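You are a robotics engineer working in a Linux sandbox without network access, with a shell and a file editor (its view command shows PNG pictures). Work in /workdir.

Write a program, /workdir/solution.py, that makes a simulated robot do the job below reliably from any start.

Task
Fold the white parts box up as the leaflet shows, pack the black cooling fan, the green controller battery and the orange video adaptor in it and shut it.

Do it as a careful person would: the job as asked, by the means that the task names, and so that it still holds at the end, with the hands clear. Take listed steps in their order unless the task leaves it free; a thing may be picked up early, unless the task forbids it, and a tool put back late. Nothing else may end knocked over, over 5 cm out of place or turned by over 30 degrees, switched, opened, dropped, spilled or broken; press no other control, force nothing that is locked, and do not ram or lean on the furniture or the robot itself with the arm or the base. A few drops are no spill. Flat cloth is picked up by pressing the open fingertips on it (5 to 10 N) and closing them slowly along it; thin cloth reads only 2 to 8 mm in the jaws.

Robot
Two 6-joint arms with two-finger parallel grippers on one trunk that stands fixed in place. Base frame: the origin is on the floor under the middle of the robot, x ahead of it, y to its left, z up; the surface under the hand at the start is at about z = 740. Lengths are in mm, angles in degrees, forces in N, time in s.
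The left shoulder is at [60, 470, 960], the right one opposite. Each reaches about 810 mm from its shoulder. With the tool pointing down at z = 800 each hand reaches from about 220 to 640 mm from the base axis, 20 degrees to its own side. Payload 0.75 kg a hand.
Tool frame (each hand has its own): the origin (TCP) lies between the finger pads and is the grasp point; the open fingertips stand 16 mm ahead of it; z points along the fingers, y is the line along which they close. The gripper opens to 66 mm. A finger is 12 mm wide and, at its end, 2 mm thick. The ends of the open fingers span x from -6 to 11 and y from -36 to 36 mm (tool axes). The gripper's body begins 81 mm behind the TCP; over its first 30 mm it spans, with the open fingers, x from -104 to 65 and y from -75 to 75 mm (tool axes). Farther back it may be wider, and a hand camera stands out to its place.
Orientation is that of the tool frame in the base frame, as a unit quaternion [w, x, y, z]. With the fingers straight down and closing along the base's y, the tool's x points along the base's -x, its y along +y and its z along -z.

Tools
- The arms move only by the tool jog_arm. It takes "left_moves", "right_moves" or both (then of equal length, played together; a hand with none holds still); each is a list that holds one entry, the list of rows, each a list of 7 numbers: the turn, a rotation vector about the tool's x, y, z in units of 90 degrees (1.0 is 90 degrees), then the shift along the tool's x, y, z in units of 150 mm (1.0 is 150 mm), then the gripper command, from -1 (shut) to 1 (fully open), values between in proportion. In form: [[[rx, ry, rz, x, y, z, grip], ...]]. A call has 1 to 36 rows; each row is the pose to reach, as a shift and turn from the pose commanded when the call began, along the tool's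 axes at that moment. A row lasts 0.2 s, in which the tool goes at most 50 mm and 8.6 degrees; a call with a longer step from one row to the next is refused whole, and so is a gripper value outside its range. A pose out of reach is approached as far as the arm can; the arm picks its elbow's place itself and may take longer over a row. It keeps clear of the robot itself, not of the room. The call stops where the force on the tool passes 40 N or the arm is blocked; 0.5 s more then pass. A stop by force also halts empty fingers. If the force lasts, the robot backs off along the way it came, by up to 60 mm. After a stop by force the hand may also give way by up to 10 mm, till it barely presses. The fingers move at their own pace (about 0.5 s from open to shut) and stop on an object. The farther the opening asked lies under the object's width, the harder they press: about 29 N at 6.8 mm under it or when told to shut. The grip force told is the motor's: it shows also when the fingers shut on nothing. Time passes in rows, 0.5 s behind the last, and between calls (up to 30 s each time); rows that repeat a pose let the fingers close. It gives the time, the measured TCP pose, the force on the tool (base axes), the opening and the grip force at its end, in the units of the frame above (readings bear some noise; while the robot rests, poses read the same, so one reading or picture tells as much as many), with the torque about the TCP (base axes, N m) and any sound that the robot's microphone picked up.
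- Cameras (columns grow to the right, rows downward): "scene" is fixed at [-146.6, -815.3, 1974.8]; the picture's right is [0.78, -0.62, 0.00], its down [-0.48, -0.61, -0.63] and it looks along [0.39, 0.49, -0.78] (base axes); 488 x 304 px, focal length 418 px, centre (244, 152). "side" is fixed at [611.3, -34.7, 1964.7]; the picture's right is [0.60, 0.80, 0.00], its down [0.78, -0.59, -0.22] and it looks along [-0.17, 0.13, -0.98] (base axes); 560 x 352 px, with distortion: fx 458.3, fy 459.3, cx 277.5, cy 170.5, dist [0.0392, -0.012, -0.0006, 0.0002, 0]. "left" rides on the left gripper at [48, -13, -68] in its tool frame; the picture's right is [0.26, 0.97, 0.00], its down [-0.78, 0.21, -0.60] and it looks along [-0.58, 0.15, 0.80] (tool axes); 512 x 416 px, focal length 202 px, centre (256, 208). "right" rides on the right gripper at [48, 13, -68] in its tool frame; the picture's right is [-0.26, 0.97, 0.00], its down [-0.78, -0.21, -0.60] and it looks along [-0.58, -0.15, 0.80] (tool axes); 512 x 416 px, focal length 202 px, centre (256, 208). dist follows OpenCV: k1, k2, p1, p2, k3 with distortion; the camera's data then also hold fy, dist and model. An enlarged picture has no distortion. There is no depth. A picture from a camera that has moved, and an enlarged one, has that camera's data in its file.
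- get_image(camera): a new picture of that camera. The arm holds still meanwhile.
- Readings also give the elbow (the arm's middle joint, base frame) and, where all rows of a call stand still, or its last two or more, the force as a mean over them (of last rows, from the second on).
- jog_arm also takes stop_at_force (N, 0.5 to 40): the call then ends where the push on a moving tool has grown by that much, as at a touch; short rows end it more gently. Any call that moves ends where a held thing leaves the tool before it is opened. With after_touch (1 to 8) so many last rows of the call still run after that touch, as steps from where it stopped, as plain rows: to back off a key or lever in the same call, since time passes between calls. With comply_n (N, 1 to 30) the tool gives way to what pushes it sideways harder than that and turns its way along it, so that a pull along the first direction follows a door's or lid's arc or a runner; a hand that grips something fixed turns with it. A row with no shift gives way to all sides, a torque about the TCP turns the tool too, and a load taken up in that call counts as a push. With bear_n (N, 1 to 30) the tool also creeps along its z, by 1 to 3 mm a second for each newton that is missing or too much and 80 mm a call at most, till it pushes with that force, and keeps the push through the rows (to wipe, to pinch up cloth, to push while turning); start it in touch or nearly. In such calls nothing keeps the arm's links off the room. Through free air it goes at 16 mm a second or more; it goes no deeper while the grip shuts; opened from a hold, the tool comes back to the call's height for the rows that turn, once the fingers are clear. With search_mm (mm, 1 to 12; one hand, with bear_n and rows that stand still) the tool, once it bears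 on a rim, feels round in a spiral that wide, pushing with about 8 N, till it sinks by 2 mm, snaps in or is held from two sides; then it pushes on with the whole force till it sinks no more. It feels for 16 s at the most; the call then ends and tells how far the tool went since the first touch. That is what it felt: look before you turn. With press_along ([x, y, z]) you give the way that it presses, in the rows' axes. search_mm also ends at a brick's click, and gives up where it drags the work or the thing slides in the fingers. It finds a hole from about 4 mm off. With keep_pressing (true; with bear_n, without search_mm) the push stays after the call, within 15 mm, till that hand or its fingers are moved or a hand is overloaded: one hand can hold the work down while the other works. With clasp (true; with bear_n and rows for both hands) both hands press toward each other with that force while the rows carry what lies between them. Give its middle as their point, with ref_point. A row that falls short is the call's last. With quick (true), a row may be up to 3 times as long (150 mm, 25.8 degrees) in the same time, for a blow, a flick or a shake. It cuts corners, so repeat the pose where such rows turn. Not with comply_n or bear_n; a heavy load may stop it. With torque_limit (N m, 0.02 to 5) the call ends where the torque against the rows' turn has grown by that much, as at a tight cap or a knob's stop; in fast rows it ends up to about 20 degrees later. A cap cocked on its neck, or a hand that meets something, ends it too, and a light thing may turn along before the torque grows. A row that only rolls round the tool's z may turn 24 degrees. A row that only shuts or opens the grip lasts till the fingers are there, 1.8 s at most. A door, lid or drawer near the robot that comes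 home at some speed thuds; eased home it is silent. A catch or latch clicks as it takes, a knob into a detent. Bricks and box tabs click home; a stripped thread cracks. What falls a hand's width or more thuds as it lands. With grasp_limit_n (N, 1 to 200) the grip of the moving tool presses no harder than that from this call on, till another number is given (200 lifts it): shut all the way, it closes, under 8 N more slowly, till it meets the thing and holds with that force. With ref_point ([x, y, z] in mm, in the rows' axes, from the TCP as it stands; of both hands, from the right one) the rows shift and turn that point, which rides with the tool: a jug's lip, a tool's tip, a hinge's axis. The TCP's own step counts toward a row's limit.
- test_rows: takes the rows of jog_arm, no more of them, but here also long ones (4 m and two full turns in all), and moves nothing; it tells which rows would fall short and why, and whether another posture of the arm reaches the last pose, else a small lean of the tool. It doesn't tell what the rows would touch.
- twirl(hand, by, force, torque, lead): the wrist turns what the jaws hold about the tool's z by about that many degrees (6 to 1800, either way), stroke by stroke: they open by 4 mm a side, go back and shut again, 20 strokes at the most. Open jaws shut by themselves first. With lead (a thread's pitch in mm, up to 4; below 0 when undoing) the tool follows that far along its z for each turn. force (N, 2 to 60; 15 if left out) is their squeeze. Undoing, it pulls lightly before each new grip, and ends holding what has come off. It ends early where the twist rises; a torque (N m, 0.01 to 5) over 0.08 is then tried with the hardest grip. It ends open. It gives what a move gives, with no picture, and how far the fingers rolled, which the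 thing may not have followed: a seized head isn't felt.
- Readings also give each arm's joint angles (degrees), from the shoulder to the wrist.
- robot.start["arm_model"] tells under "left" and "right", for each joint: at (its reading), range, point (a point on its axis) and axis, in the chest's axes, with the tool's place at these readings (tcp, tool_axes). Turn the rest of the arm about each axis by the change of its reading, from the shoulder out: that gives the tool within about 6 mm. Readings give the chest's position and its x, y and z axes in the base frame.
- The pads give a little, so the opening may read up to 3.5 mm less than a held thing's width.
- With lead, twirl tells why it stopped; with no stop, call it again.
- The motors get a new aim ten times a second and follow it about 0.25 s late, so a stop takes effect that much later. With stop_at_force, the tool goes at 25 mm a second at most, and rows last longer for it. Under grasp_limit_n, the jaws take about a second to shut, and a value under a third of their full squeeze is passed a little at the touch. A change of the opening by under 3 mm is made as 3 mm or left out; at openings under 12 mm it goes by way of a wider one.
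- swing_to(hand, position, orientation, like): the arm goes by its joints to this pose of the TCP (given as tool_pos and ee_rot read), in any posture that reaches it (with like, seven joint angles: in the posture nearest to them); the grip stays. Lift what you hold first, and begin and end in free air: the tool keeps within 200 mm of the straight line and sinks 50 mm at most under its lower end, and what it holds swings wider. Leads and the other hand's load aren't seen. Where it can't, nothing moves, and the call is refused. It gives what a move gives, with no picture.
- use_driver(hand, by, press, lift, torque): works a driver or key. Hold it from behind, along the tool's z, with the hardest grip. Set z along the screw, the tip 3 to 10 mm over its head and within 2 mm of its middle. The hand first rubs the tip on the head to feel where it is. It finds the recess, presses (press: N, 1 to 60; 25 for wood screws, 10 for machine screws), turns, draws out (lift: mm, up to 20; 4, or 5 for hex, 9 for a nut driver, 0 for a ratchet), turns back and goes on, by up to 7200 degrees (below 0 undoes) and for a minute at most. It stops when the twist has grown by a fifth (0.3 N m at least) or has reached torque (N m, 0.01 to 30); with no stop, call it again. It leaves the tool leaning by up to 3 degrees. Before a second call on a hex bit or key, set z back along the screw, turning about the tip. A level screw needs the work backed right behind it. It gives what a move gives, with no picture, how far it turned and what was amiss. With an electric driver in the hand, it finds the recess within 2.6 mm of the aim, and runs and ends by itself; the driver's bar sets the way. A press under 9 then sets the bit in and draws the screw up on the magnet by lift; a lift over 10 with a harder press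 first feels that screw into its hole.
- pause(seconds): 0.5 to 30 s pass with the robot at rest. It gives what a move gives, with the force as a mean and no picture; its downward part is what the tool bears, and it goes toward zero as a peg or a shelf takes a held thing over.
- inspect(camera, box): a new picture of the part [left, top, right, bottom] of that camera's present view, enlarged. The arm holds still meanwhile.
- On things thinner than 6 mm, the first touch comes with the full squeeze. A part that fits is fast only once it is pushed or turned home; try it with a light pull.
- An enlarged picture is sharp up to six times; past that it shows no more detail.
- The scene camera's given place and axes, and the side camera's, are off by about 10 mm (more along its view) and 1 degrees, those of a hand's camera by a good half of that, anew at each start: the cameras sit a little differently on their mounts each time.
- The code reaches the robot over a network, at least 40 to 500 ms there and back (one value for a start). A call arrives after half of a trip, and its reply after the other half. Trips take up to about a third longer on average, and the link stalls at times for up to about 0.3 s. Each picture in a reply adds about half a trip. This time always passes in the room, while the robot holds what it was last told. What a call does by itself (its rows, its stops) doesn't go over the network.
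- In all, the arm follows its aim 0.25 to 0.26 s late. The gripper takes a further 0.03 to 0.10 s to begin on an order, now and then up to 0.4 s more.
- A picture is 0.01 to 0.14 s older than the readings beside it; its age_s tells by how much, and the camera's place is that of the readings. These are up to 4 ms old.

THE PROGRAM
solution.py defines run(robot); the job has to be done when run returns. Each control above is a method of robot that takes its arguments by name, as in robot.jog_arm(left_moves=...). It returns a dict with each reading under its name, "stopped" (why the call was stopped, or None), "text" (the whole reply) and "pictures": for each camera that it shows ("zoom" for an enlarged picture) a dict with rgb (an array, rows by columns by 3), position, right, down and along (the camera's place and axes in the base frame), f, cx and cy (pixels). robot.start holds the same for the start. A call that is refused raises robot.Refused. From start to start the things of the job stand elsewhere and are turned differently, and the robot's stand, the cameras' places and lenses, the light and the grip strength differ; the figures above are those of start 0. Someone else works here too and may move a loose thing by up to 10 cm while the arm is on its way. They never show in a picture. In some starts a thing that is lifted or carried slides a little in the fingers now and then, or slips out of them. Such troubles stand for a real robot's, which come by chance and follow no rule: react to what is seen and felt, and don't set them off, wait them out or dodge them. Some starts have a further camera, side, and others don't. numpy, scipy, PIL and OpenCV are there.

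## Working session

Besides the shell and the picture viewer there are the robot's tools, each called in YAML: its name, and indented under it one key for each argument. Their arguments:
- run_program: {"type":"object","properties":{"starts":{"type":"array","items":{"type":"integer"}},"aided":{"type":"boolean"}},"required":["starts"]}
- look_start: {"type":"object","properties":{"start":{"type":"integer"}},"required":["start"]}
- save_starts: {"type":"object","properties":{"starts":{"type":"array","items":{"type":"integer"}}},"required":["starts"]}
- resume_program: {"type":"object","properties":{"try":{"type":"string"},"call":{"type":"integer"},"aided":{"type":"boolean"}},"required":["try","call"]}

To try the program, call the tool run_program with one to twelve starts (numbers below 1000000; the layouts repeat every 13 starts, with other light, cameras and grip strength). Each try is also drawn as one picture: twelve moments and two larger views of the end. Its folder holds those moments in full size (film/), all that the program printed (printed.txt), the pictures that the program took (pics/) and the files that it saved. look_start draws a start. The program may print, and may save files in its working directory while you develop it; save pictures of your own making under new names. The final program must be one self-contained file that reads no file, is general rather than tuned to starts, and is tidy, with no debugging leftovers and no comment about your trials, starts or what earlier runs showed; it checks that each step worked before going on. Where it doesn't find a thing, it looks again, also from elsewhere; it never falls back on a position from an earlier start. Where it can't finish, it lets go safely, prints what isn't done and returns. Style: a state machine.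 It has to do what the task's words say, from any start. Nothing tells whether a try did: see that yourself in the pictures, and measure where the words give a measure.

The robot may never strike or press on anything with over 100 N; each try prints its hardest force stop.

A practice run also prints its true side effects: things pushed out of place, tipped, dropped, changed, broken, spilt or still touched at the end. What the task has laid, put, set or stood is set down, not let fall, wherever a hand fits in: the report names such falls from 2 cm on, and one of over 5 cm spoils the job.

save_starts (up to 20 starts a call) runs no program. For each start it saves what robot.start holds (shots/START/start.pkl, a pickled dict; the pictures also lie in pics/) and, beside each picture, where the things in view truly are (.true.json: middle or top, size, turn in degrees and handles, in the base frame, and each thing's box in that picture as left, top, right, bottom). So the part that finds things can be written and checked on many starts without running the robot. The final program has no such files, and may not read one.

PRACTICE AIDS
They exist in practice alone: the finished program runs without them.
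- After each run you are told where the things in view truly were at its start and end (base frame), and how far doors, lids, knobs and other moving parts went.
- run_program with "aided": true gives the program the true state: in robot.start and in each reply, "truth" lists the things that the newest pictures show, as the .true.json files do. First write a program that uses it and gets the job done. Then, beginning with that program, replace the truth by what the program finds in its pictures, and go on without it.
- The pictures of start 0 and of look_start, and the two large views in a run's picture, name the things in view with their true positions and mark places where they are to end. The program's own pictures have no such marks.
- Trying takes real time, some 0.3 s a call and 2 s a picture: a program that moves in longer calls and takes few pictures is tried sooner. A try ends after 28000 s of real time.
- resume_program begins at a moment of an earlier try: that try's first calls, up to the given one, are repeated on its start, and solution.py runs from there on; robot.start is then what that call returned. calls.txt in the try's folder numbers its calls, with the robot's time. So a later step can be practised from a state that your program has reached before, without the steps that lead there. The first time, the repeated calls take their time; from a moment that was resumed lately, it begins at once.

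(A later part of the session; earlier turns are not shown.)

run_program:
  starts: [0,2,3,4,6,7,10,11]
  aided: true

```text
start 0: the program ran to its end; ended at 636 s after 238 calls; force stops 0; side effects: none; picture: runs/094_start0/film.png
truly, at the start (base frame, mm): white parts box middle [420.0, 224.0, 741.0], turned 10.0 degrees; black cooling fan middle [400.0, -43.0, 748.0], turned 25.0 degrees; white parts box inside top [420.0, 226.0, 743.0], turned 10.0 degrees; green controller battery middle [548.0, 32.0, 748.0], turned -80.0 degrees; orange video adaptor middle [495.0, -71.0, 748.0], turned 175.0 degrees; white parts box left side middle [312.0, 206.0, 741.0], turned to 0.0 degrees (shut 90.0, open 0.0); white parts box left back ear middle [296.0, 303.0, 741.0], turned to 0.0 degrees (shut 90.0, open 0.0); white parts box back wall middle [403.0, 322.0, 741.0], turned to -0.0 degrees (shut 90.0, open 0.0); white parts box left front ear middle [330.0, 106.0, 741.0], turned to -0.0 degrees (shut 90.0, open 0.0); white parts box front wall middle [437.0, 126.0, 741.0], turned to -0.0 degrees (shut 90.0, open 0.0); white parts box wall top middle [441.0, 101.0, 741.0], turned to -0.0 degrees (shut 90.0, open 0.0); white parts box inner wall middle [445.0, 76.0, 741.0], turned to 0.0 degrees (shut 90.0, open 0.0); white parts box right side middle [528.0, 242.0, 741.0], turned to 0.0 degrees (shut 90.0, open 0.0); white parts box left lid wing middle [289.0, 401.0, 741.0], turned to 0.0 degrees (shut 90.0, open 0.0); white parts box lid middle [387.0, 415.0, 741.0], turned to 0.0 degrees (shut 90.0, open 0.0); white parts box right back ear middle [511.0, 340.0, 741.0], turned to 0.0 degrees (shut 90.0, open 0.0)
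truly, at the end (base frame, mm): white parts box middle [467.0, 204.0, 742.0], turned -45.0 degrees; black cooling fan middle [400.0, -43.0, 748.0], turned 25.0 degrees; white parts box inside top [469.0, 205.0, 743.0], turned -45.0 degrees; green controller battery middle [317.0, -100.0, 748.0], turned -89.0 degrees; orange video adaptor middle [495.0, -71.0, 748.0], turned 175.0 degrees; red test plug middle [445.0, -312.0, 745.0], turned 90.0 degrees; green test plug middle [415.0, -288.0, 745.0], turned 90.0 degrees; white parts box left back ear middle [477.0, 306.0, 768.0], turned to 78.4 degrees (shut 90.0, open 0.0); white parts box left lid wing middle [537.0, 412.0, 742.0], turned to 0.9 degrees (shut 90.0, open 0.0); yellow test plug middle [475.0, -304.0, 745.0], turned 90.0 degrees; white parts box left side middle [404.0, 268.0, 764.0], turned to 79.2 degrees (shut 90.0, open 0.0); white test plug middle [505.0, -296.0, 745.0], turned 90.0 degrees; black test plug middle [535.0, -288.0, 745.0], turned 90.0 degrees; blue test plug middle [565.0, -312.0, 745.0], turned 90.0 degrees; white parts box left front ear middle [366.0, 193.0, 769.0], turned to 77.1 degrees (shut 90.0, open 0.0); orange test plug middle [595.0, -304.0, 745.0], turned 90.0 degrees
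truly, parts that move: white parts box left side turns from 90 (shut) to 0 (open) degrees: 0 at the start, 0 to 142.2 on the way, 79.2 at the end; white parts box left back ear turns from 90 (shut) to 0 (open) degrees: 0 at the start, -16.9 to 137.1 on the way, 78.4 at the end; white parts box back wall turns from 90 (shut) to 0 (open) degrees: -0 at the start, -1.2 to 0.2 on the way, -0 at the end; white parts box left front ear turns from 90 (shut) to 0 (open) degrees: -0 at the start, -16.9 to 136.3 on the way, 77.1 at the end; white parts box front wall turns from 90 (shut) to 0 (open) degrees: -0 at the start, -0.3 to 59.8 on the way, 29.1 at the end; white parts box wall top turns from 90 (shut) to 0 (open) degrees: -0 at the start, -0.2 to 68.4 on the way, 36.3 at the end; white parts box inner wall turns from 90 (shut) to 0 (open) degrees: 0 at the start, -0.1 to 99.8 on the way, 49.2 at the end; white parts box right side turns from 90 (shut) to 0 (open) degrees: 0 at the start, 0 to 144.9 on the way, 79 at the end
Not done: stopped while folding the front wall up: crash

start 2: the program ran to its end; ended at 915 s after 376 calls; force stops 1, the hardest at 40 N; side effects: none; picture: runs/094_start2/film.png
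truly, at the start (base frame, mm): white parts box middle [539.0, 210.0, 741.0], turned 177.0 degrees; black cooling fan middle [321.0, 30.0, 748.0], turned 1.0 degrees; white parts box inside top [539.0, 208.0, 743.0], turned 177.0 degrees; green controller battery middle [417.0, -127.0, 748.0], turned 180.0 degrees; orange video adaptor middle [530.0, -217.0, 748.0], turned 173.0 degrees; white parts box right back ear middle [425.0, 116.0, 741.0], turned to 0.0 degrees (shut 90.0, open 0.0); white parts box right side middle [430.0, 215.0, 741.0], turned to 0.0 degrees (shut 90.0, open 0.0); white parts box right lid wing middle [431.0, 18.0, 741.0], turned to 0.0 degrees (shut 90.0, open 0.0); white parts box right front ear middle [435.0, 316.0, 741.0], turned to -0.0 degrees (shut 90.0, open 0.0); green test plug middle [415.0, -338.0, 745.0], turned 90.0 degrees; white parts box back wall middle [534.0, 110.0, 741.0], turned to -0.0 degrees (shut 90.0, open 0.0); white parts box lid flap middle [526.0, -73.0, 741.0], turned to 0.0 degrees (shut 90.0, open 0.0); red test plug middle [445.0, -362.0, 745.0], turned 90.0 degrees; white parts box lid middle [530.0, 16.0, 741.0], turned to 0.0 degrees (shut 90.0, open 0.0); yellow test plug middle [475.0, -354.0, 745.0], turned 90.0 degrees; white test plug middle [505.0, -346.0, 745.0], turned 90.0 degrees
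truly, at the end (base frame, mm): white parts box middle [352.0, 63.0, 742.0], turned -10.0 degrees; black cooling fan middle [324.0, -252.0, 748.0], turned 0.0 degrees; white parts box inside top [353.0, 64.0, 743.0], turned -10.0 degrees; green controller battery middle [417.0, -127.0, 748.0], turned 180.0 degrees; orange video adaptor middle [530.0, -217.0, 748.0], turned 173.0 degrees; white parts box lid flap middle [401.0, 341.0, 742.0], turned to 0.0 degrees (shut 90.0, open 0.0); red test plug middle [445.0, -362.0, 745.0], turned 90.0 degrees; green test plug middle [415.0, -338.0, 745.0], turned 90.0 degrees; yellow test plug middle [475.0, -354.0, 745.0], turned 90.0 degrees; white parts box left lid wing middle [288.0, 273.0, 742.0], turned to 0.3 degrees (shut 90.0, open 0.0); white test plug middle [505.0, -346.0, 745.0], turned 90.0 degrees; white parts box lid middle [386.0, 253.0, 741.0], turned to 0.1 degrees (shut 90.0, open 0.0); black test plug middle [535.0, -338.0, 745.0], turned 90.0 degrees; blue test plug middle [565.0, -362.0, 745.0], turned 90.0 degrees; white parts box right lid wing middle [484.0, 239.0, 742.0], turned to 0.3 degrees (shut 90.0, open 0.0); orange test plug middle [595.0, -354.0, 745.0], turned 90.0 degrees
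truly, parts that move: white parts box right back ear turns from 90 (shut) to 0 (open) degrees: 0 at the start, -12.6 to 140.3 on the way, 78.4 at the end; white parts box right side turns from 90 (shut) to 0 (open) degrees: 0 at the start, 0 to 141.4 on the way, 75.8 at the end; white parts box right lid wing turns from 90 (shut) to 0 (open) degrees: 0 at the start, 0 to 0.3 on the way, 0.3 at the end; white parts box right front ear turns from 90 (shut) to 0 (open) degrees: -0 at the start, -12.6 to 128.9 on the way, 75.4 at the end; white parts box back wall turns from 90 (shut) to 0 (open) degrees: -0 at the start, -0.6 to 0.4 on the way, -0.1 at the end; white parts box lid flap turns from 90 (shut) to 0 (open) degrees: 0 at the start, -0.1 to 0 on the way, 0 at the end; white parts box lid turns from 90 (shut) to 0 (open) degrees: 0 at the start, -0.1 to 0.1 on the way, 0.1 at the end; white parts box front wall turns from 90 (shut) to 0 (open) degrees: -0 at the start, -0.3 to 94.5 on the way, 49.4 at the end
Not done: stopped while rolling the inner wall in: crash

start 3: the program ran to its end; ended at 860 s after 340 calls; force stops 0; side effects: none; picture: runs/094_start3/film.png
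truly, at the start (base frame, mm): white parts box middle [308.0, 171.0, 741.0], turned -13.0 degrees; black cooling fan middle [280.0, -77.0, 748.0], turned -96.0 degrees; white parts box inside top [309.0, 173.0, 743.0], turned -13.0 degrees; green controller battery middle [512.0, -174.0, 748.0], turned -41.0 degrees; orange video adaptor middle [547.0, 8.0, 748.0], turned 144.0 degrees; white parts box right back ear middle [437.0, 243.0, 741.0], turned to 0.0 degrees (shut 90.0, open 0.0); white parts box right lid wing middle [449.0, 340.0, 741.0], turned to 0.0 degrees (shut 90.0, open 0.0); white parts box right side middle [415.0, 146.0, 741.0], turned to 0.0 degrees (shut 90.0, open 0.0); white parts box back wall middle [331.0, 268.0, 741.0], turned to -0.0 degrees (shut 90.0, open 0.0); white parts box lid middle [352.0, 359.0, 741.0], turned to 0.0 degrees (shut 90.0, open 0.0); white parts box lid flap middle [372.0, 447.0, 741.0], turned to 0.0 degrees (shut 90.0, open 0.0); white parts box inner wall middle [274.0, 24.0, 741.0], turned to 0.0 degrees (shut 90.0, open 0.0); white parts box right front ear middle [392.0, 47.0, 741.0], turned to -0.0 degrees (shut 90.0, open 0.0); white parts box wall top middle [280.0, 49.0, 741.0], turned to -0.0 degrees (shut 90.0, open 0.0); white parts box front wall middle [286.0, 74.0, 741.0], turned to -0.0 degrees (shut 90.0, open 0.0); leaflet middle [746.0, 180.0, 873.0], turned -85.0 degrees
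truly, at the end (base frame, mm): white parts box middle [469.0, 324.0, 742.0], turned -26.0 degrees; black cooling fan middle [280.0, -77.0, 748.0], turned -96.0 degrees; white parts box inside top [470.0, 326.0, 743.0], turned -26.0 degrees; green controller battery middle [512.0, -174.0, 748.0], turned -41.0 degrees; orange video adaptor middle [378.0, -77.0, 748.0], turned 89.0 degrees; white parts box left back ear middle [444.0, 423.0, 768.0], turned to 77.9 degrees (shut 90.0, open 0.0); white parts box left side middle [388.0, 363.0, 764.0], turned to 80.7 degrees (shut 90.0, open 0.0); white parts box left lid wing middle [464.0, 544.0, 742.0], turned to 0.4 degrees (shut 90.0, open 0.0); red test plug middle [445.0, -362.0, 745.0], turned 90.0 degrees; green test plug middle [415.0, -338.0, 745.0], turned 90.0 degrees; white parts box back wall middle [512.0, 414.0, 742.0], turned to -0.1 degrees (shut 90.0, open 0.0); white parts box left front ear middle [379.0, 280.0, 768.0], turned to 79.1 degrees (shut 90.0, open 0.0); white parts box lid middle [552.0, 499.0, 741.0], turned to 0.1 degrees (shut 90.0, open 0.0); yellow test plug middle [475.0, -354.0, 745.0], turned 90.0 degrees; white parts box right back ear middle [561.0, 367.0, 767.0], turned to 78.8 degrees (shut 90.0, open 0.0); white test plug middle [505.0, -346.0, 745.0], turned 90.0 degrees
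truly, parts that move: white parts box right back ear turns from 90 (shut) to 0 (open) degrees: 0 at the start, -25.7 to 137.5 on the way, 78.8 at the end; white parts box right lid wing turns from 90 (shut) to 0 (open) degrees: 0 at the start, 0 to 0.3 on the way, 0.3 at the end; white parts box right side turns from 90 (shut) to 0 (open) degrees: 0 at the start, 0 to 145.4 on the way, 81.6 at the end; white parts box back wall turns from 90 (shut) to 0 (open) degrees: -0 at the start, -0.3 to 0.1 on the way, -0.1 at the end; white parts box lid turns from 90 (shut) to 0 (open) degrees: 0 at the start, -0.1 to 0.2 on the way, 0.1 at the end; white parts box lid flap turns from 90 (shut) to 0 (open) degrees: 0 at the start, 0 to 0 on the way, -0 at the end; white parts box inner wall turns from 90 (shut) to 0 (open) degrees: 0 at the start, -8.7 to 100.4 on the way, 17.4 at the end; white parts box right front ear turns from 90 (shut) to 0 (open) degrees: -0 at the start, -25.8 to 141.7 on the way, 80.1 at the end
Not done: stopped while folding the front wall up: crash

start 4: the program ran to its end; ended at 823 s after 323 calls; force stops 1, the hardest at 40 N; side effects: none; picture: runs/094_start4/film.png
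truly, at the start (base frame, mm): white parts box middle [379.0, 241.0, 741.0], turned 158.0 degrees; black cooling fan middle [487.0, -197.0, 748.0], turned -34.0 degrees; white parts box inside top [378.0, 239.0, 743.0], turned 158.0 degrees; green controller battery middle [595.0, -99.0, 748.0], turned -70.0 degrees; orange video adaptor middle [350.0, -213.0, 748.0], turned 66.0 degrees; white parts box back wall middle [341.0, 149.0, 741.0], turned to -0.0 degrees (shut 90.0, open 0.0); white parts box lid flap middle [271.0, -21.0, 741.0], turned to 0.0 degrees (shut 90.0, open 0.0); white parts box left back ear middle [442.0, 108.0, 741.0], turned to 0.0 degrees (shut 90.0, open 0.0); white parts box left side middle [480.0, 199.0, 741.0], turned to 0.0 degrees (shut 90.0, open 0.0); white parts box right back ear middle [241.0, 191.0, 741.0], turned to 0.0 degrees (shut 90.0, open 0.0); white parts box right side middle [278.0, 283.0, 741.0], turned to 0.0 degrees (shut 90.0, open 0.0); white parts box lid middle [305.0, 62.0, 741.0], turned to 0.0 degrees (shut 90.0, open 0.0); white parts box left lid wing middle [396.0, 22.0, 741.0], turned to 0.0 degrees (shut 90.0, open 0.0); white parts box front wall middle [417.0, 333.0, 741.0], turned to -0.0 degrees (shut 90.0, open 0.0); white parts box left front ear middle [519.0, 293.0, 741.0], turned to -0.0 degrees (shut 90.0, open 0.0); white parts box wall top middle [427.0, 356.0, 741.0], turned to -0.0 degrees (shut 90.0, open 0.0)
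truly, at the end (base frame, mm): white parts box middle [399.0, -5.0, 741.0], turned -16.0 degrees; black cooling fan middle [489.0, -198.0, 748.0], turned -38.0 degrees; white parts box inside top [399.0, -4.0, 743.0], turned -16.0 degrees; green controller battery middle [306.0, -286.0, 748.0], turned -90.0 degrees; orange video adaptor middle [350.0, -213.0, 748.0], turned 66.0 degrees; green test plug middle [415.0, -388.0, 745.0], turned 90.0 degrees; red test plug middle [445.0, -412.0, 745.0], turned 90.0 degrees; yellow test plug middle [475.0, -404.0, 745.0], turned 90.0 degrees; white test plug middle [505.0, -396.0, 745.0], turned 90.0 degrees; black test plug middle [535.0, -388.0, 745.0], turned 90.0 degrees; blue test plug middle [565.0, -412.0, 745.0], turned 90.0 degrees; white parts box lid flap middle [475.0, 267.0, 742.0], turned to 0.0 degrees (shut 90.0, open 0.0); white parts box left lid wing middle [356.0, 210.0, 742.0], turned to 0.4 degrees (shut 90.0, open 0.0); orange test plug middle [595.0, -404.0, 745.0], turned 90.0 degrees
truly, parts that move: white parts box back wall turns from 90 (shut) to 0 (open) degrees: -0 at the start, -0.8 to 0.2 on the way, 0 at the end; white parts box lid flap turns from 90 (shut) to 0 (open) degrees: 0 at the start, 0 to 0 on the way, 0 at the end; white parts box left back ear turns from 90 (shut) to 0 (open) degrees: 0 at the start, -9.8 to 138.7 on the way, 77.8 at the end; white parts box left side turns from 90 (shut) to 0 (open) degrees: 0 at the start, 0 to 139.2 on the way, 80.1 at the end; white parts box right back ear turns from 90 (shut) to 0 (open) degrees: 0 at the start, -7.9 to 136.8 on the way, 79.2 at the end; white parts box right side turns from 90 (shut) to 0 (open) degrees: 0 at the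 start, -0.1 to 139.4 on the way, 76.9 at the end; white parts box lid turns from 90 (shut) to 0 (open) degrees: 0 at the start, -0.3 to 0.2 on the way, -0 at the end; white parts box left lid wing turns from 90 (shut) to 0 (open) degrees: 0 at the start, 0 to 0.4 on the way, 0.4 at the end
Not done: stopped while rolling the inner wall in: crash

start 6: the program ran to its end; ended at 901 s after 317 calls; force stops 0; side effects: none; picture: runs/094_start6/film.png
truly, at the start (base frame, mm): white parts box middle [438.0, 322.0, 741.0], turned 6.0 degrees; black cooling fan middle [612.0, 115.0, 748.0], turned 32.0 degrees; white parts box inside top [437.0, 323.0, 743.0], turned 6.0 degrees; green controller battery middle [503.0, 26.0, 748.0], turned -79.0 degrees; orange video adaptor middle [541.0, -106.0, 748.0], turned -148.0 degrees; white parts box back wall middle [428.0, 420.0, 741.0], turned to 0.0 degrees (shut 90.0, open 0.0); white parts box left side middle [329.0, 311.0, 741.0], turned to 0.0 degrees (shut 90.0, open 0.0); white parts box front wall middle [447.0, 223.0, 741.0], turned to -0.0 degrees (shut 90.0, open 0.0); white parts box right side middle [546.0, 332.0, 741.0], turned to 0.0 degrees (shut 90.0, open 0.0); white parts box wall top middle [450.0, 197.0, 741.0], turned to 0.0 degrees (shut 90.0, open 0.0); white parts box left back ear middle [320.0, 409.0, 741.0], turned to 0.0 degrees (shut 90.0, open 0.0); white parts box left front ear middle [339.0, 210.0, 741.0], turned to -0.0 degrees (shut 90.0, open 0.0); white parts box right back ear middle [536.0, 430.0, 741.0], turned to 0.0 degrees (shut 90.0, open 0.0); white parts box inner wall middle [452.0, 172.0, 741.0], turned to 0.0 degrees (shut 90.0, open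 0.0); white parts box right front ear middle [556.0, 231.0, 741.0], turned to -0.0 degrees (shut 90.0, open 0.0); green test plug middle [415.0, -238.0, 745.0], turned 90.0 degrees
truly, at the end (base frame, mm): white parts box middle [350.0, 51.0, 741.0], turned -9.0 degrees; black cooling fan middle [325.0, -114.0, 748.0], turned 32.0 degrees; white parts box inside top [350.0, 53.0, 743.0], turned -9.0 degrees; green controller battery middle [330.0, -249.0, 748.0], turned -100.0 degrees; orange video adaptor middle [541.0, -106.0, 748.0], turned -148.0 degrees; white parts box lid flap middle [394.0, 330.0, 741.0], turned to 0.0 degrees (shut 90.0, open 0.0); white parts box left lid wing middle [283.0, 260.0, 742.0], turned to 0.3 degrees (shut 90.0, open 0.0); white parts box lid middle [380.0, 242.0, 742.0], turned to -0.0 degrees (shut 90.0, open 0.0); red test plug middle [445.0, -262.0, 745.0], turned 90.0 degrees; green test plug middle [415.0, -238.0, 745.0], turned 90.0 degrees; yellow test plug middle [475.0, -254.0, 745.0], turned 90.0 degrees; white parts box right lid wing middle [478.0, 229.0, 742.0], turned to 0.3 degrees (shut 90.0, open 0.0); white test plug middle [505.0, -246.0, 745.0], turned 90.0 degrees
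truly, parts that move: white parts box back wall turns from 90 (shut) to 0 (open) degrees: 0 at the start, -0.9 to 0.1 on the way, 0 at the end; white parts box left side turns from 90 (shut) to 0 (open) degrees: 0 at the start, 0 to 144.3 on the way, 84.9 at the end; white parts box front wall turns from 90 (shut) to 0 (open) degrees: -0 at the start, -0.3 to 94.4 on the way, 50.5 at the end; white parts box right side turns from 90 (shut) to 0 (open) degrees: 0 at the start, 0 to 145 on the way, 77.6 at the end; white parts box wall top turns from 90 (shut) to 0 (open) degrees: 0 at the start, -0.6 to 26.4 on the way, 13.3 at the end; white parts box left back ear turns from 90 (shut) to 0 (open) degrees: 0 at the start, -21.2 to 139.2 on the way, 80.7 at the end; white parts box left front ear turns from 90 (shut) to 0 (open) degrees: -0 at the start, -21.1 to 131.4 on the way, 83 at the end; white parts box right back ear turns from 90 (shut) to 0 (open) degrees: 0 at the start, -24.5 to 143.5 on the way, 81.3 at the end
Not done: stopped while rolling the inner wall in: crash

start 7: the program ran to its end; ended at 949 s after 348 calls; force stops 2, the hardest at 40 N; side effects: none; picture: runs/094_start7/film.png
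truly, at the start (base frame, mm): white parts box middle [442.0, 172.0, 741.0], turned -20.0 degrees; black cooling fan middle [515.0, -194.0, 748.0], turned -61.0 degrees; white parts box inside top [442.0, 173.0, 743.0], turned -20.0 degrees; green controller battery middle [436.0, -111.0, 748.0], turned 60.0 degrees; orange video adaptor middle [602.0, -276.0, 748.0], turned 136.0 degrees; white parts box left front ear middle [304.0, 113.0, 741.0], turned to -0.0 degrees (shut 90.0, open 0.0); white parts box left side middle [339.0, 209.0, 741.0], turned to 0.0 degrees (shut 90.0, open 0.0); white parts box front wall middle [408.0, 78.0, 741.0], turned to -0.0 degrees (shut 90.0, open 0.0); white parts box wall top middle [399.0, 54.0, 741.0], turned to 0.0 degrees (shut 90.0, open 0.0); white parts box inner wall middle [390.0, 30.0, 741.0], turned to 0.0 degrees (shut 90.0, open 0.0); green test plug middle [415.0, -388.0, 745.0], turned 90.0 degrees; white parts box left back ear middle [373.0, 302.0, 741.0], turned to 0.0 degrees (shut 90.0, open 0.0); white parts box right front ear middle [509.0, 39.0, 741.0], turned to -0.0 degrees (shut 90.0, open 0.0); white parts box back wall middle [476.0, 265.0, 741.0], turned to -0.0 degrees (shut 90.0, open 0.0); red test plug middle [445.0, -412.0, 745.0], turned 90.0 degrees; white parts box right side middle [544.0, 134.0, 741.0], turned to 0.0 degrees (shut 90.0, open 0.0)
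truly, at the end (base frame, mm): white parts box middle [384.0, -13.0, 742.0], turned -15.0 degrees; black cooling fan middle [515.0, -194.0, 748.0], turned -61.0 degrees; white parts box inside top [384.0, -12.0, 743.0], turned -15.0 degrees; green controller battery middle [330.0, -235.0, 748.0], turned 90.0 degrees; orange video adaptor middle [602.0, -276.0, 748.0], turned 136.0 degrees; green test plug middle [415.0, -388.0, 745.0], turned 90.0 degrees; red test plug middle [445.0, -412.0, 745.0], turned 90.0 degrees; yellow test plug middle [475.0, -404.0, 745.0], turned 90.0 degrees; white test plug middle [505.0, -396.0, 745.0], turned 90.0 degrees; black test plug middle [535.0, -388.0, 745.0], turned 90.0 degrees; blue test plug middle [565.0, -412.0, 745.0], turned 90.0 degrees; white parts box lid flap middle [455.0, 260.0, 742.0], turned to 0.0 degrees (shut 90.0, open 0.0); orange test plug middle [595.0, -404.0, 745.0], turned 90.0 degrees; white parts box left lid wing middle [337.0, 201.0, 742.0], turned to 0.4 degrees (shut 90.0, open 0.0)
truly, parts that move: white parts box left front ear turns from 90 (shut) to 0 (open) degrees: -0 at the start, -17.8 to 143.9 on the way, 82.7 at the end; white parts box left side turns from 90 (shut) to 0 (open) degrees: 0 at the start, 0 to 142.5 on the way, 84.3 at the end; white parts box front wall turns from 90 (shut) to 0 (open) degrees: -0 at the start, -1.2 to 93.2 on the way, 51 at the end; white parts box wall top turns from 90 (shut) to 0 (open) degrees: 0 at the start, -0.2 to 74.3 on the way, 39.9 at the end; white parts box inner wall turns from 90 (shut) to 0 (open) degrees: 0 at the start, -0.3 to 96.4 on the way, 43.4 at the end; white parts box left back ear turns from 90 (shut) to 0 (open) degrees: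 0 at the start, -17.8 to 136.2 on the way, 78.4 at the end; white parts box right front ear turns from 90 (shut) to 0 (open) degrees: -0 at the start, -18.5 to 141.2 on the way, 80.8 at the end; white parts box back wall turns from 90 (shut) to 0 (open) degrees: -0 at the start, -0.4 to 0.2 on the way, -0 at the end
Not done: stopped while rolling the inner wall in: crash

start 10: the program ran to its end; ended at 1016 s after 354 calls; force stops 0; side effects: none; picture: runs/094_start10/film.png
truly, at the start (base frame, mm): white parts box middle [524.0, 217.0, 741.0], turned 15.0 degrees; black cooling fan middle [529.0, -228.0, 748.0], turned 99.0 degrees; white parts box inside top [524.0, 218.0, 743.0], turned 15.0 degrees; green controller battery middle [368.0, -110.0, 748.0], turned -175.0 degrees; orange video adaptor middle [650.0, -188.0, 748.0], turned 102.0 degrees; white parts box left side middle [419.0, 188.0, 741.0], turned to 0.0 degrees (shut 90.0, open 0.0); white parts box left front ear middle [446.0, 90.0, 741.0], turned to -0.0 degrees (shut 90.0, open 0.0); white parts box left back ear middle [393.0, 283.0, 741.0], turned to 0.0 degrees (shut 90.0, open 0.0); green test plug middle [415.0, -338.0, 745.0], turned 90.0 degrees; white parts box front wall middle [551.0, 121.0, 741.0], turned to -0.0 degrees (shut 90.0, open 0.0); white parts box wall top middle [557.0, 96.0, 741.0], turned to 0.0 degrees (shut 90.0, open 0.0); white parts box inner wall middle [564.0, 71.0, 741.0], turned to 0.0 degrees (shut 90.0, open 0.0); red test plug middle [445.0, -362.0, 745.0], turned 90.0 degrees; white parts box back wall middle [498.0, 312.0, 741.0], turned to 0.0 degrees (shut 90.0, open 0.0); white test plug middle [505.0, -346.0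, 745.0], turned 90.0 degrees; white parts box left lid wing middle [377.0, 380.0, 741.0], turned to 0.0 degrees (shut 90.0, open 0.0)
truly, at the end (base frame, mm): white parts box middle [397.0, 5.0, 742.0], turned -14.0 degrees; black cooling fan middle [529.0, -228.0, 748.0], turned 99.0 degrees; white parts box inside top [398.0, 7.0, 743.0], turned -14.0 degrees; green controller battery middle [300.0, -323.0, 748.0], turned -90.0 degrees; orange video adaptor middle [338.0, -238.0, 748.0], turned 63.0 degrees; red test plug middle [445.0, -362.0, 745.0], turned 90.0 degrees; green test plug middle [415.0, -338.0, 745.0], turned 90.0 degrees; yellow test plug middle [475.0, -354.0, 745.0], turned 90.0 degrees; white test plug middle [505.0, -346.0, 745.0], turned 90.0 degrees; black test plug middle [535.0, -338.0, 745.0], turned 90.0 degrees; white parts box lid flap middle [466.0, 280.0, 741.0], turned to 0.0 degrees (shut 90.0, open 0.0); white parts box left lid wing middle [349.0, 220.0, 742.0], turned to 0.3 degrees (shut 90.0, open 0.0)
truly, parts that move: white parts box left side turns from 90 (shut) to 0 (open) degrees: 0 at the start, 0 to 138.2 on the way, 81 at the end; white parts box left front ear turns from 90 (shut) to 0 (open) degrees: -0 at the start, -8.7 to 137.1 on the way, 80.6 at the end; white parts box left back ear turns from 90 (shut) to 0 (open) degrees: 0 at the start, -8.6 to 138.6 on the way, 78.6 at the end; white parts box front wall turns from 90 (shut) to 0 (open) degrees: -0 at the start, -0.6 to 96.9 on the way, 52.4 at the end; white parts box wall top turns from 90 (shut) to 0 (open) degrees: 0 at the start, -0.7 to 9.9 on the way, 1.1 at the end; white parts box inner wall turns from 90 (shut) to 0 (open) degrees: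 0 at the start, -0.5 to 133.8 on the way, 68.1 at the end; white parts box back wall turns from 90 (shut) to 0 (open) degrees: 0 at the start, -0.5 to 0.2 on the way, -0.3 at the end; white parts box left lid wing turns from 90 (shut) to 0 (open) degrees: 0 at the start, 0 to 0.4 on the way, 0.3 at the end
Not done: stopped while rolling the inner wall in: crash

start 11: the program ran to its end; ended at 908 s after 352 calls; force stops 0; side effects: none; picture: runs/094_start11/film.png
truly, at the start (base frame, mm): white parts box middle [409.0, 289.0, 741.0], turned 160.0 degrees; black cooling fan middle [467.0, -140.0, 748.0], turned 143.0 degrees; white parts box inside top [408.0, 288.0, 743.0], turned 160.0 degrees; green controller battery middle [550.0, -66.0, 748.0], turned 37.0 degrees; orange video adaptor middle [574.0, -245.0, 748.0], turned -19.0 degrees; white parts box back wall middle [375.0, 196.0, 741.0], turned to -0.0 degrees (shut 90.0, open 0.0); white parts box left back ear middle [478.0, 160.0, 741.0], turned to 0.0 degrees (shut 90.0, open 0.0); white parts box left side middle [512.0, 252.0, 741.0], turned to 0.0 degrees (shut 90.0, open 0.0); white parts box lid middle [344.0, 107.0, 741.0], turned to 0.0 degrees (shut 90.0, open 0.0); white parts box right back ear middle [273.0, 233.0, 741.0], turned to 0.0 degrees (shut 90.0, open 0.0); white parts box right side middle [306.0, 326.0, 741.0], turned to 0.0 degrees (shut 90.0, open 0.0); white parts box left lid wing middle [436.0, 71.0, 741.0], turned to 0.0 degrees (shut 90.0, open 0.0); white parts box lid flap middle [313.0, 23.0, 741.0], turned to 0.0 degrees (shut 90.0, open 0.0); white parts box front wall middle [443.0, 383.0, 741.0], turned to -0.0 degrees (shut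 90.0, open 0.0); white parts box left front ear middle [546.0, 348.0, 741.0], turned to -0.0 degrees (shut 90.0, open 0.0); white parts box right lid wing middle [249.0, 138.0, 741.0], turned to 0.0 degrees (shut 90.0, open 0.0)
truly, at the end (base frame, mm): white parts box middle [395.0, 13.0, 741.0], turned -15.0 degrees; black cooling fan middle [335.0, -253.0, 748.0], turned -180.0 degrees; white parts box inside top [396.0, 14.0, 743.0], turned -15.0 degrees; green controller battery middle [550.0, -66.0, 748.0], turned 37.0 degrees; orange video adaptor middle [574.0, -245.0, 748.0], turned -19.0 degrees; red test plug middle [445.0, -362.0, 745.0], turned 90.0 degrees; green test plug middle [415.0, -338.0, 745.0], turned 90.0 degrees; yellow test plug middle [475.0, -354.0, 745.0], turned 90.0 degrees; white test plug middle [505.0, -346.0, 745.0], turned 90.0 degrees; white parts box lid flap middle [467.0, 286.0, 742.0], turned to 0.0 degrees (shut 90.0, open 0.0); black test plug middle [535.0, -338.0, 745.0], turned 90.0 degrees; blue test plug middle [565.0, -362.0, 745.0], turned 90.0 degrees; white parts box left lid wing middle [349.0, 228.0, 742.0], turned to 0.3 degrees (shut 90.0, open 0.0); orange test plug middle [595.0, -354.0, 745.0], turned 90.0 degrees; white parts box lid middle [444.0, 200.0, 741.0], turned to 0.0 degrees (shut 90.0, open 0.0)
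truly, parts that move: white parts box back wall turns from 90 (shut) to 0 (open) degrees: -0 at the start, -0.6 to 0.5 on the way, -0 at the end; white parts box left back ear turns from 90 (shut) to 0 (open) degrees: 0 at the start, -13.1 to 139.2 on the way, 78.2 at the end; white parts box left side turns from 90 (shut) to 0 (open) degrees: 0 at the start, 0 to 140.7 on the way, 82.5 at the end; white parts box lid turns from 90 (shut) to 0 (open) degrees: 0 at the start, -0.3 to 0.2 on the way, 0 at the end; white parts box right back ear turns from 90 (shut) to 0 (open) degrees: 0 at the start, -4.9 to 137.9 on the way, 79.5 at the end; white parts box right side turns from 90 (shut) to 0 (open) degrees: 0 at the start, 0 to 137.6 on the way, 81.2 at the end; white parts box left lid wing turns from 90 (shut) to 0 (open) degrees: 0 at the start, 0 to 0.3 on the way, 0.3 at the end; white parts box lid flap turns from 90 (shut) to 0 (open) degrees: 0 at the start, 0 to 0 on the way, 0 at the end
Not done: stopped while rolling the inner wall in: crash
```

```bash
cd /workdir; for d in runs/094_*; do echo "== $d"; grep STATE $d/log.txt | awk '{if($3!=p){printf "%s %s %s; ",$1,$3,$4}; p=$3} END {print $0}'; grep -E 'MISHAP|CRASH' $d/log.txt | cut -c1-130 | head -6; done
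```

```text
== runs/094_start0
2s calibrate #2; 5s find_things #5; 10s gather #7; 33s fold_sides #18; 230s tuck_ears #96; 472s crease_inner #169; 600s fold_front #225; 600s STATE fold_front #225 cpu 98
CRASH Traceback (most recent call last):
== runs/094_start10
2s calibrate #2; 163s find_things #58; 179s gather #66; 203s fold_sides #76; 513s tuck_ears #188; 686s crease_inner #239; 846s fold_front #297; 949s roll_in #334; 949s STATE roll_in #334 cpu 94
CRASH Traceback (most recent call last):
== runs/094_start11
2s calibrate #2; 146s find_things #60; 149s gather #62; 149s fold_sides #62; 397s tuck_ears #164; 573s crease_inner #223; 707s fold_front #280; 773s roll_in #303; 773s STATE roll_in #303 cpu 89
CRASH Traceback (most recent call last):
== runs/094_start2
2s calibrate #2; 7s find_things #5; 16s gather #13; 16s fold_sides #13; 444s tuck_ears #207; 570s crease_inner #250; 746s fold_front #314; 837s roll_in #348; 837s STATE roll_in #348 cpu 102
CRASH Traceback (most recent call last):
== runs/094_start3
2s calibrate #2; 145s find_things #60; 151s gather #64; 214s fold_sides #93; 467s tuck_ears #193; 673s crease_inner #262; 808s fold_front #318; 849s STATE fold_front #335 cpu 105
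294s MISHAP a pose was out of reach
CRASH Traceback (most recent call last):
== runs/094_start4
2s calibrate #2; 7s find_things #5; 11s gather #8; 34s fold_sides #18; 370s tuck_ears #160; 540s crease_inner #215; 683s fold_front #273; 772s roll_in #307; 772s STATE roll_in #307 cpu 95
CRASH Traceback (most recent call last):
== runs/094_start6
2s calibrate #2; 157s find_things #62; 162s gather #66; 234s fold_sides #98; 467s tuck_ears #177; 640s crease_inner #228; 792s fold_front #284; 860s roll_in #307; 860s STATE roll_in #307 cpu 114
CRASH Traceback (most recent call last):
== runs/094_start7
2s calibrate #2; 161s find_things #62; 164s gather #64; 164s fold_sides #64; 464s tuck_ears #171; 647s crease_inner #230; 818s fold_front #305; 886s roll_in #328; 886s STATE roll_in #328 cpu 101
664s MISHAP stopped in row 4 (left hand): the force on the tool passed its limit at 40 N (the readings are from after the stop); t
CRASH Traceback (most recent call last):
```

```bash
cd /workdir; grep -A25 CRASH runs/094_start0/log.txt | head -60; echo ======; grep -A25 CRASH runs/094_start2/log.txt | head -60
```

```text
CRASH Traceback (most recent call last):
  File "solution.py", line 2539, in _dev_step
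    try: _step(job)
         ~~~~~^^^^^
  File "solution.py", line 2403, in step
    self.state = self.state()
                 ~~~~~~~~~~^^
  File "solution.py", line 2343, in fold_front
    return self.roll_in if self.crease('front') else self.fold_front
                           ~~~~~~~~~~~^^^^^^^^^
  File "solution.py", line 2303, in crease
    self.whole_folds[name] += fold_flap(rig, name, goal + 3 * min(2, self.whole_folds[name]), lean, later)
                              ~~~~~~~~~^^^^^^^^^^^^^^^^^^^^^^^^^^^^^^^^^^^^^^^^^^^^^^^^^^^^^^^^^^^^^^^^^^^
  File "solution.py", line 1674, in fold_flap
    survey(rig, arm)
    ~~~~~~^^^^^^^^^^
  File "solution.py", line 1050, in survey
    fit = recognise_box(view, box, rig.doubts)
  File "solution.py", line 2493, in recognise_box
    def recognise_box(view,box,doubts): return report(_recognise(view,box,doubts),view,box,doubts,True)
                                                      ~~~~~~~~~~^^^^^^^^^^^^^^^^^
  File "solution.py", line 567, in recognise_box
    search_angle(view, trial, name, {name: limits})
    ~~~~~~~~~~~~^^^^^^^^^^^^^^^^^^^^^^^^^^^^^^^^^^^
  File "solution.py", line 495, in search_angle
    score(max(itertools.product(*(np.arange(doubts[crease][0], doubts[crease][1] + 1, 2.0 * len(names)) for crease in names)), key=score))
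======
CRASH Traceback (most recent call last):
  File "solution.py", line 2539, in _dev_step
    try: _step(job)
         ~~~~~^^^^^
  File "solution.py", line 2403, in step
    self.state = self.state()
                 ~~~~~~~~~~^^
  File "solution.py", line 2350, in roll_in
    roll_wall(self.rig)
    ~~~~~~~~~^^^^^^^^^^
  File "solution.py", line 1926, in roll_wall
    for name, way in zip(SIDES * is_open, squaring):
                         ~~~~~~^~~~~~~~~
TypeError: can't multiply sequence by non-int of type 'numpy.bool'
```

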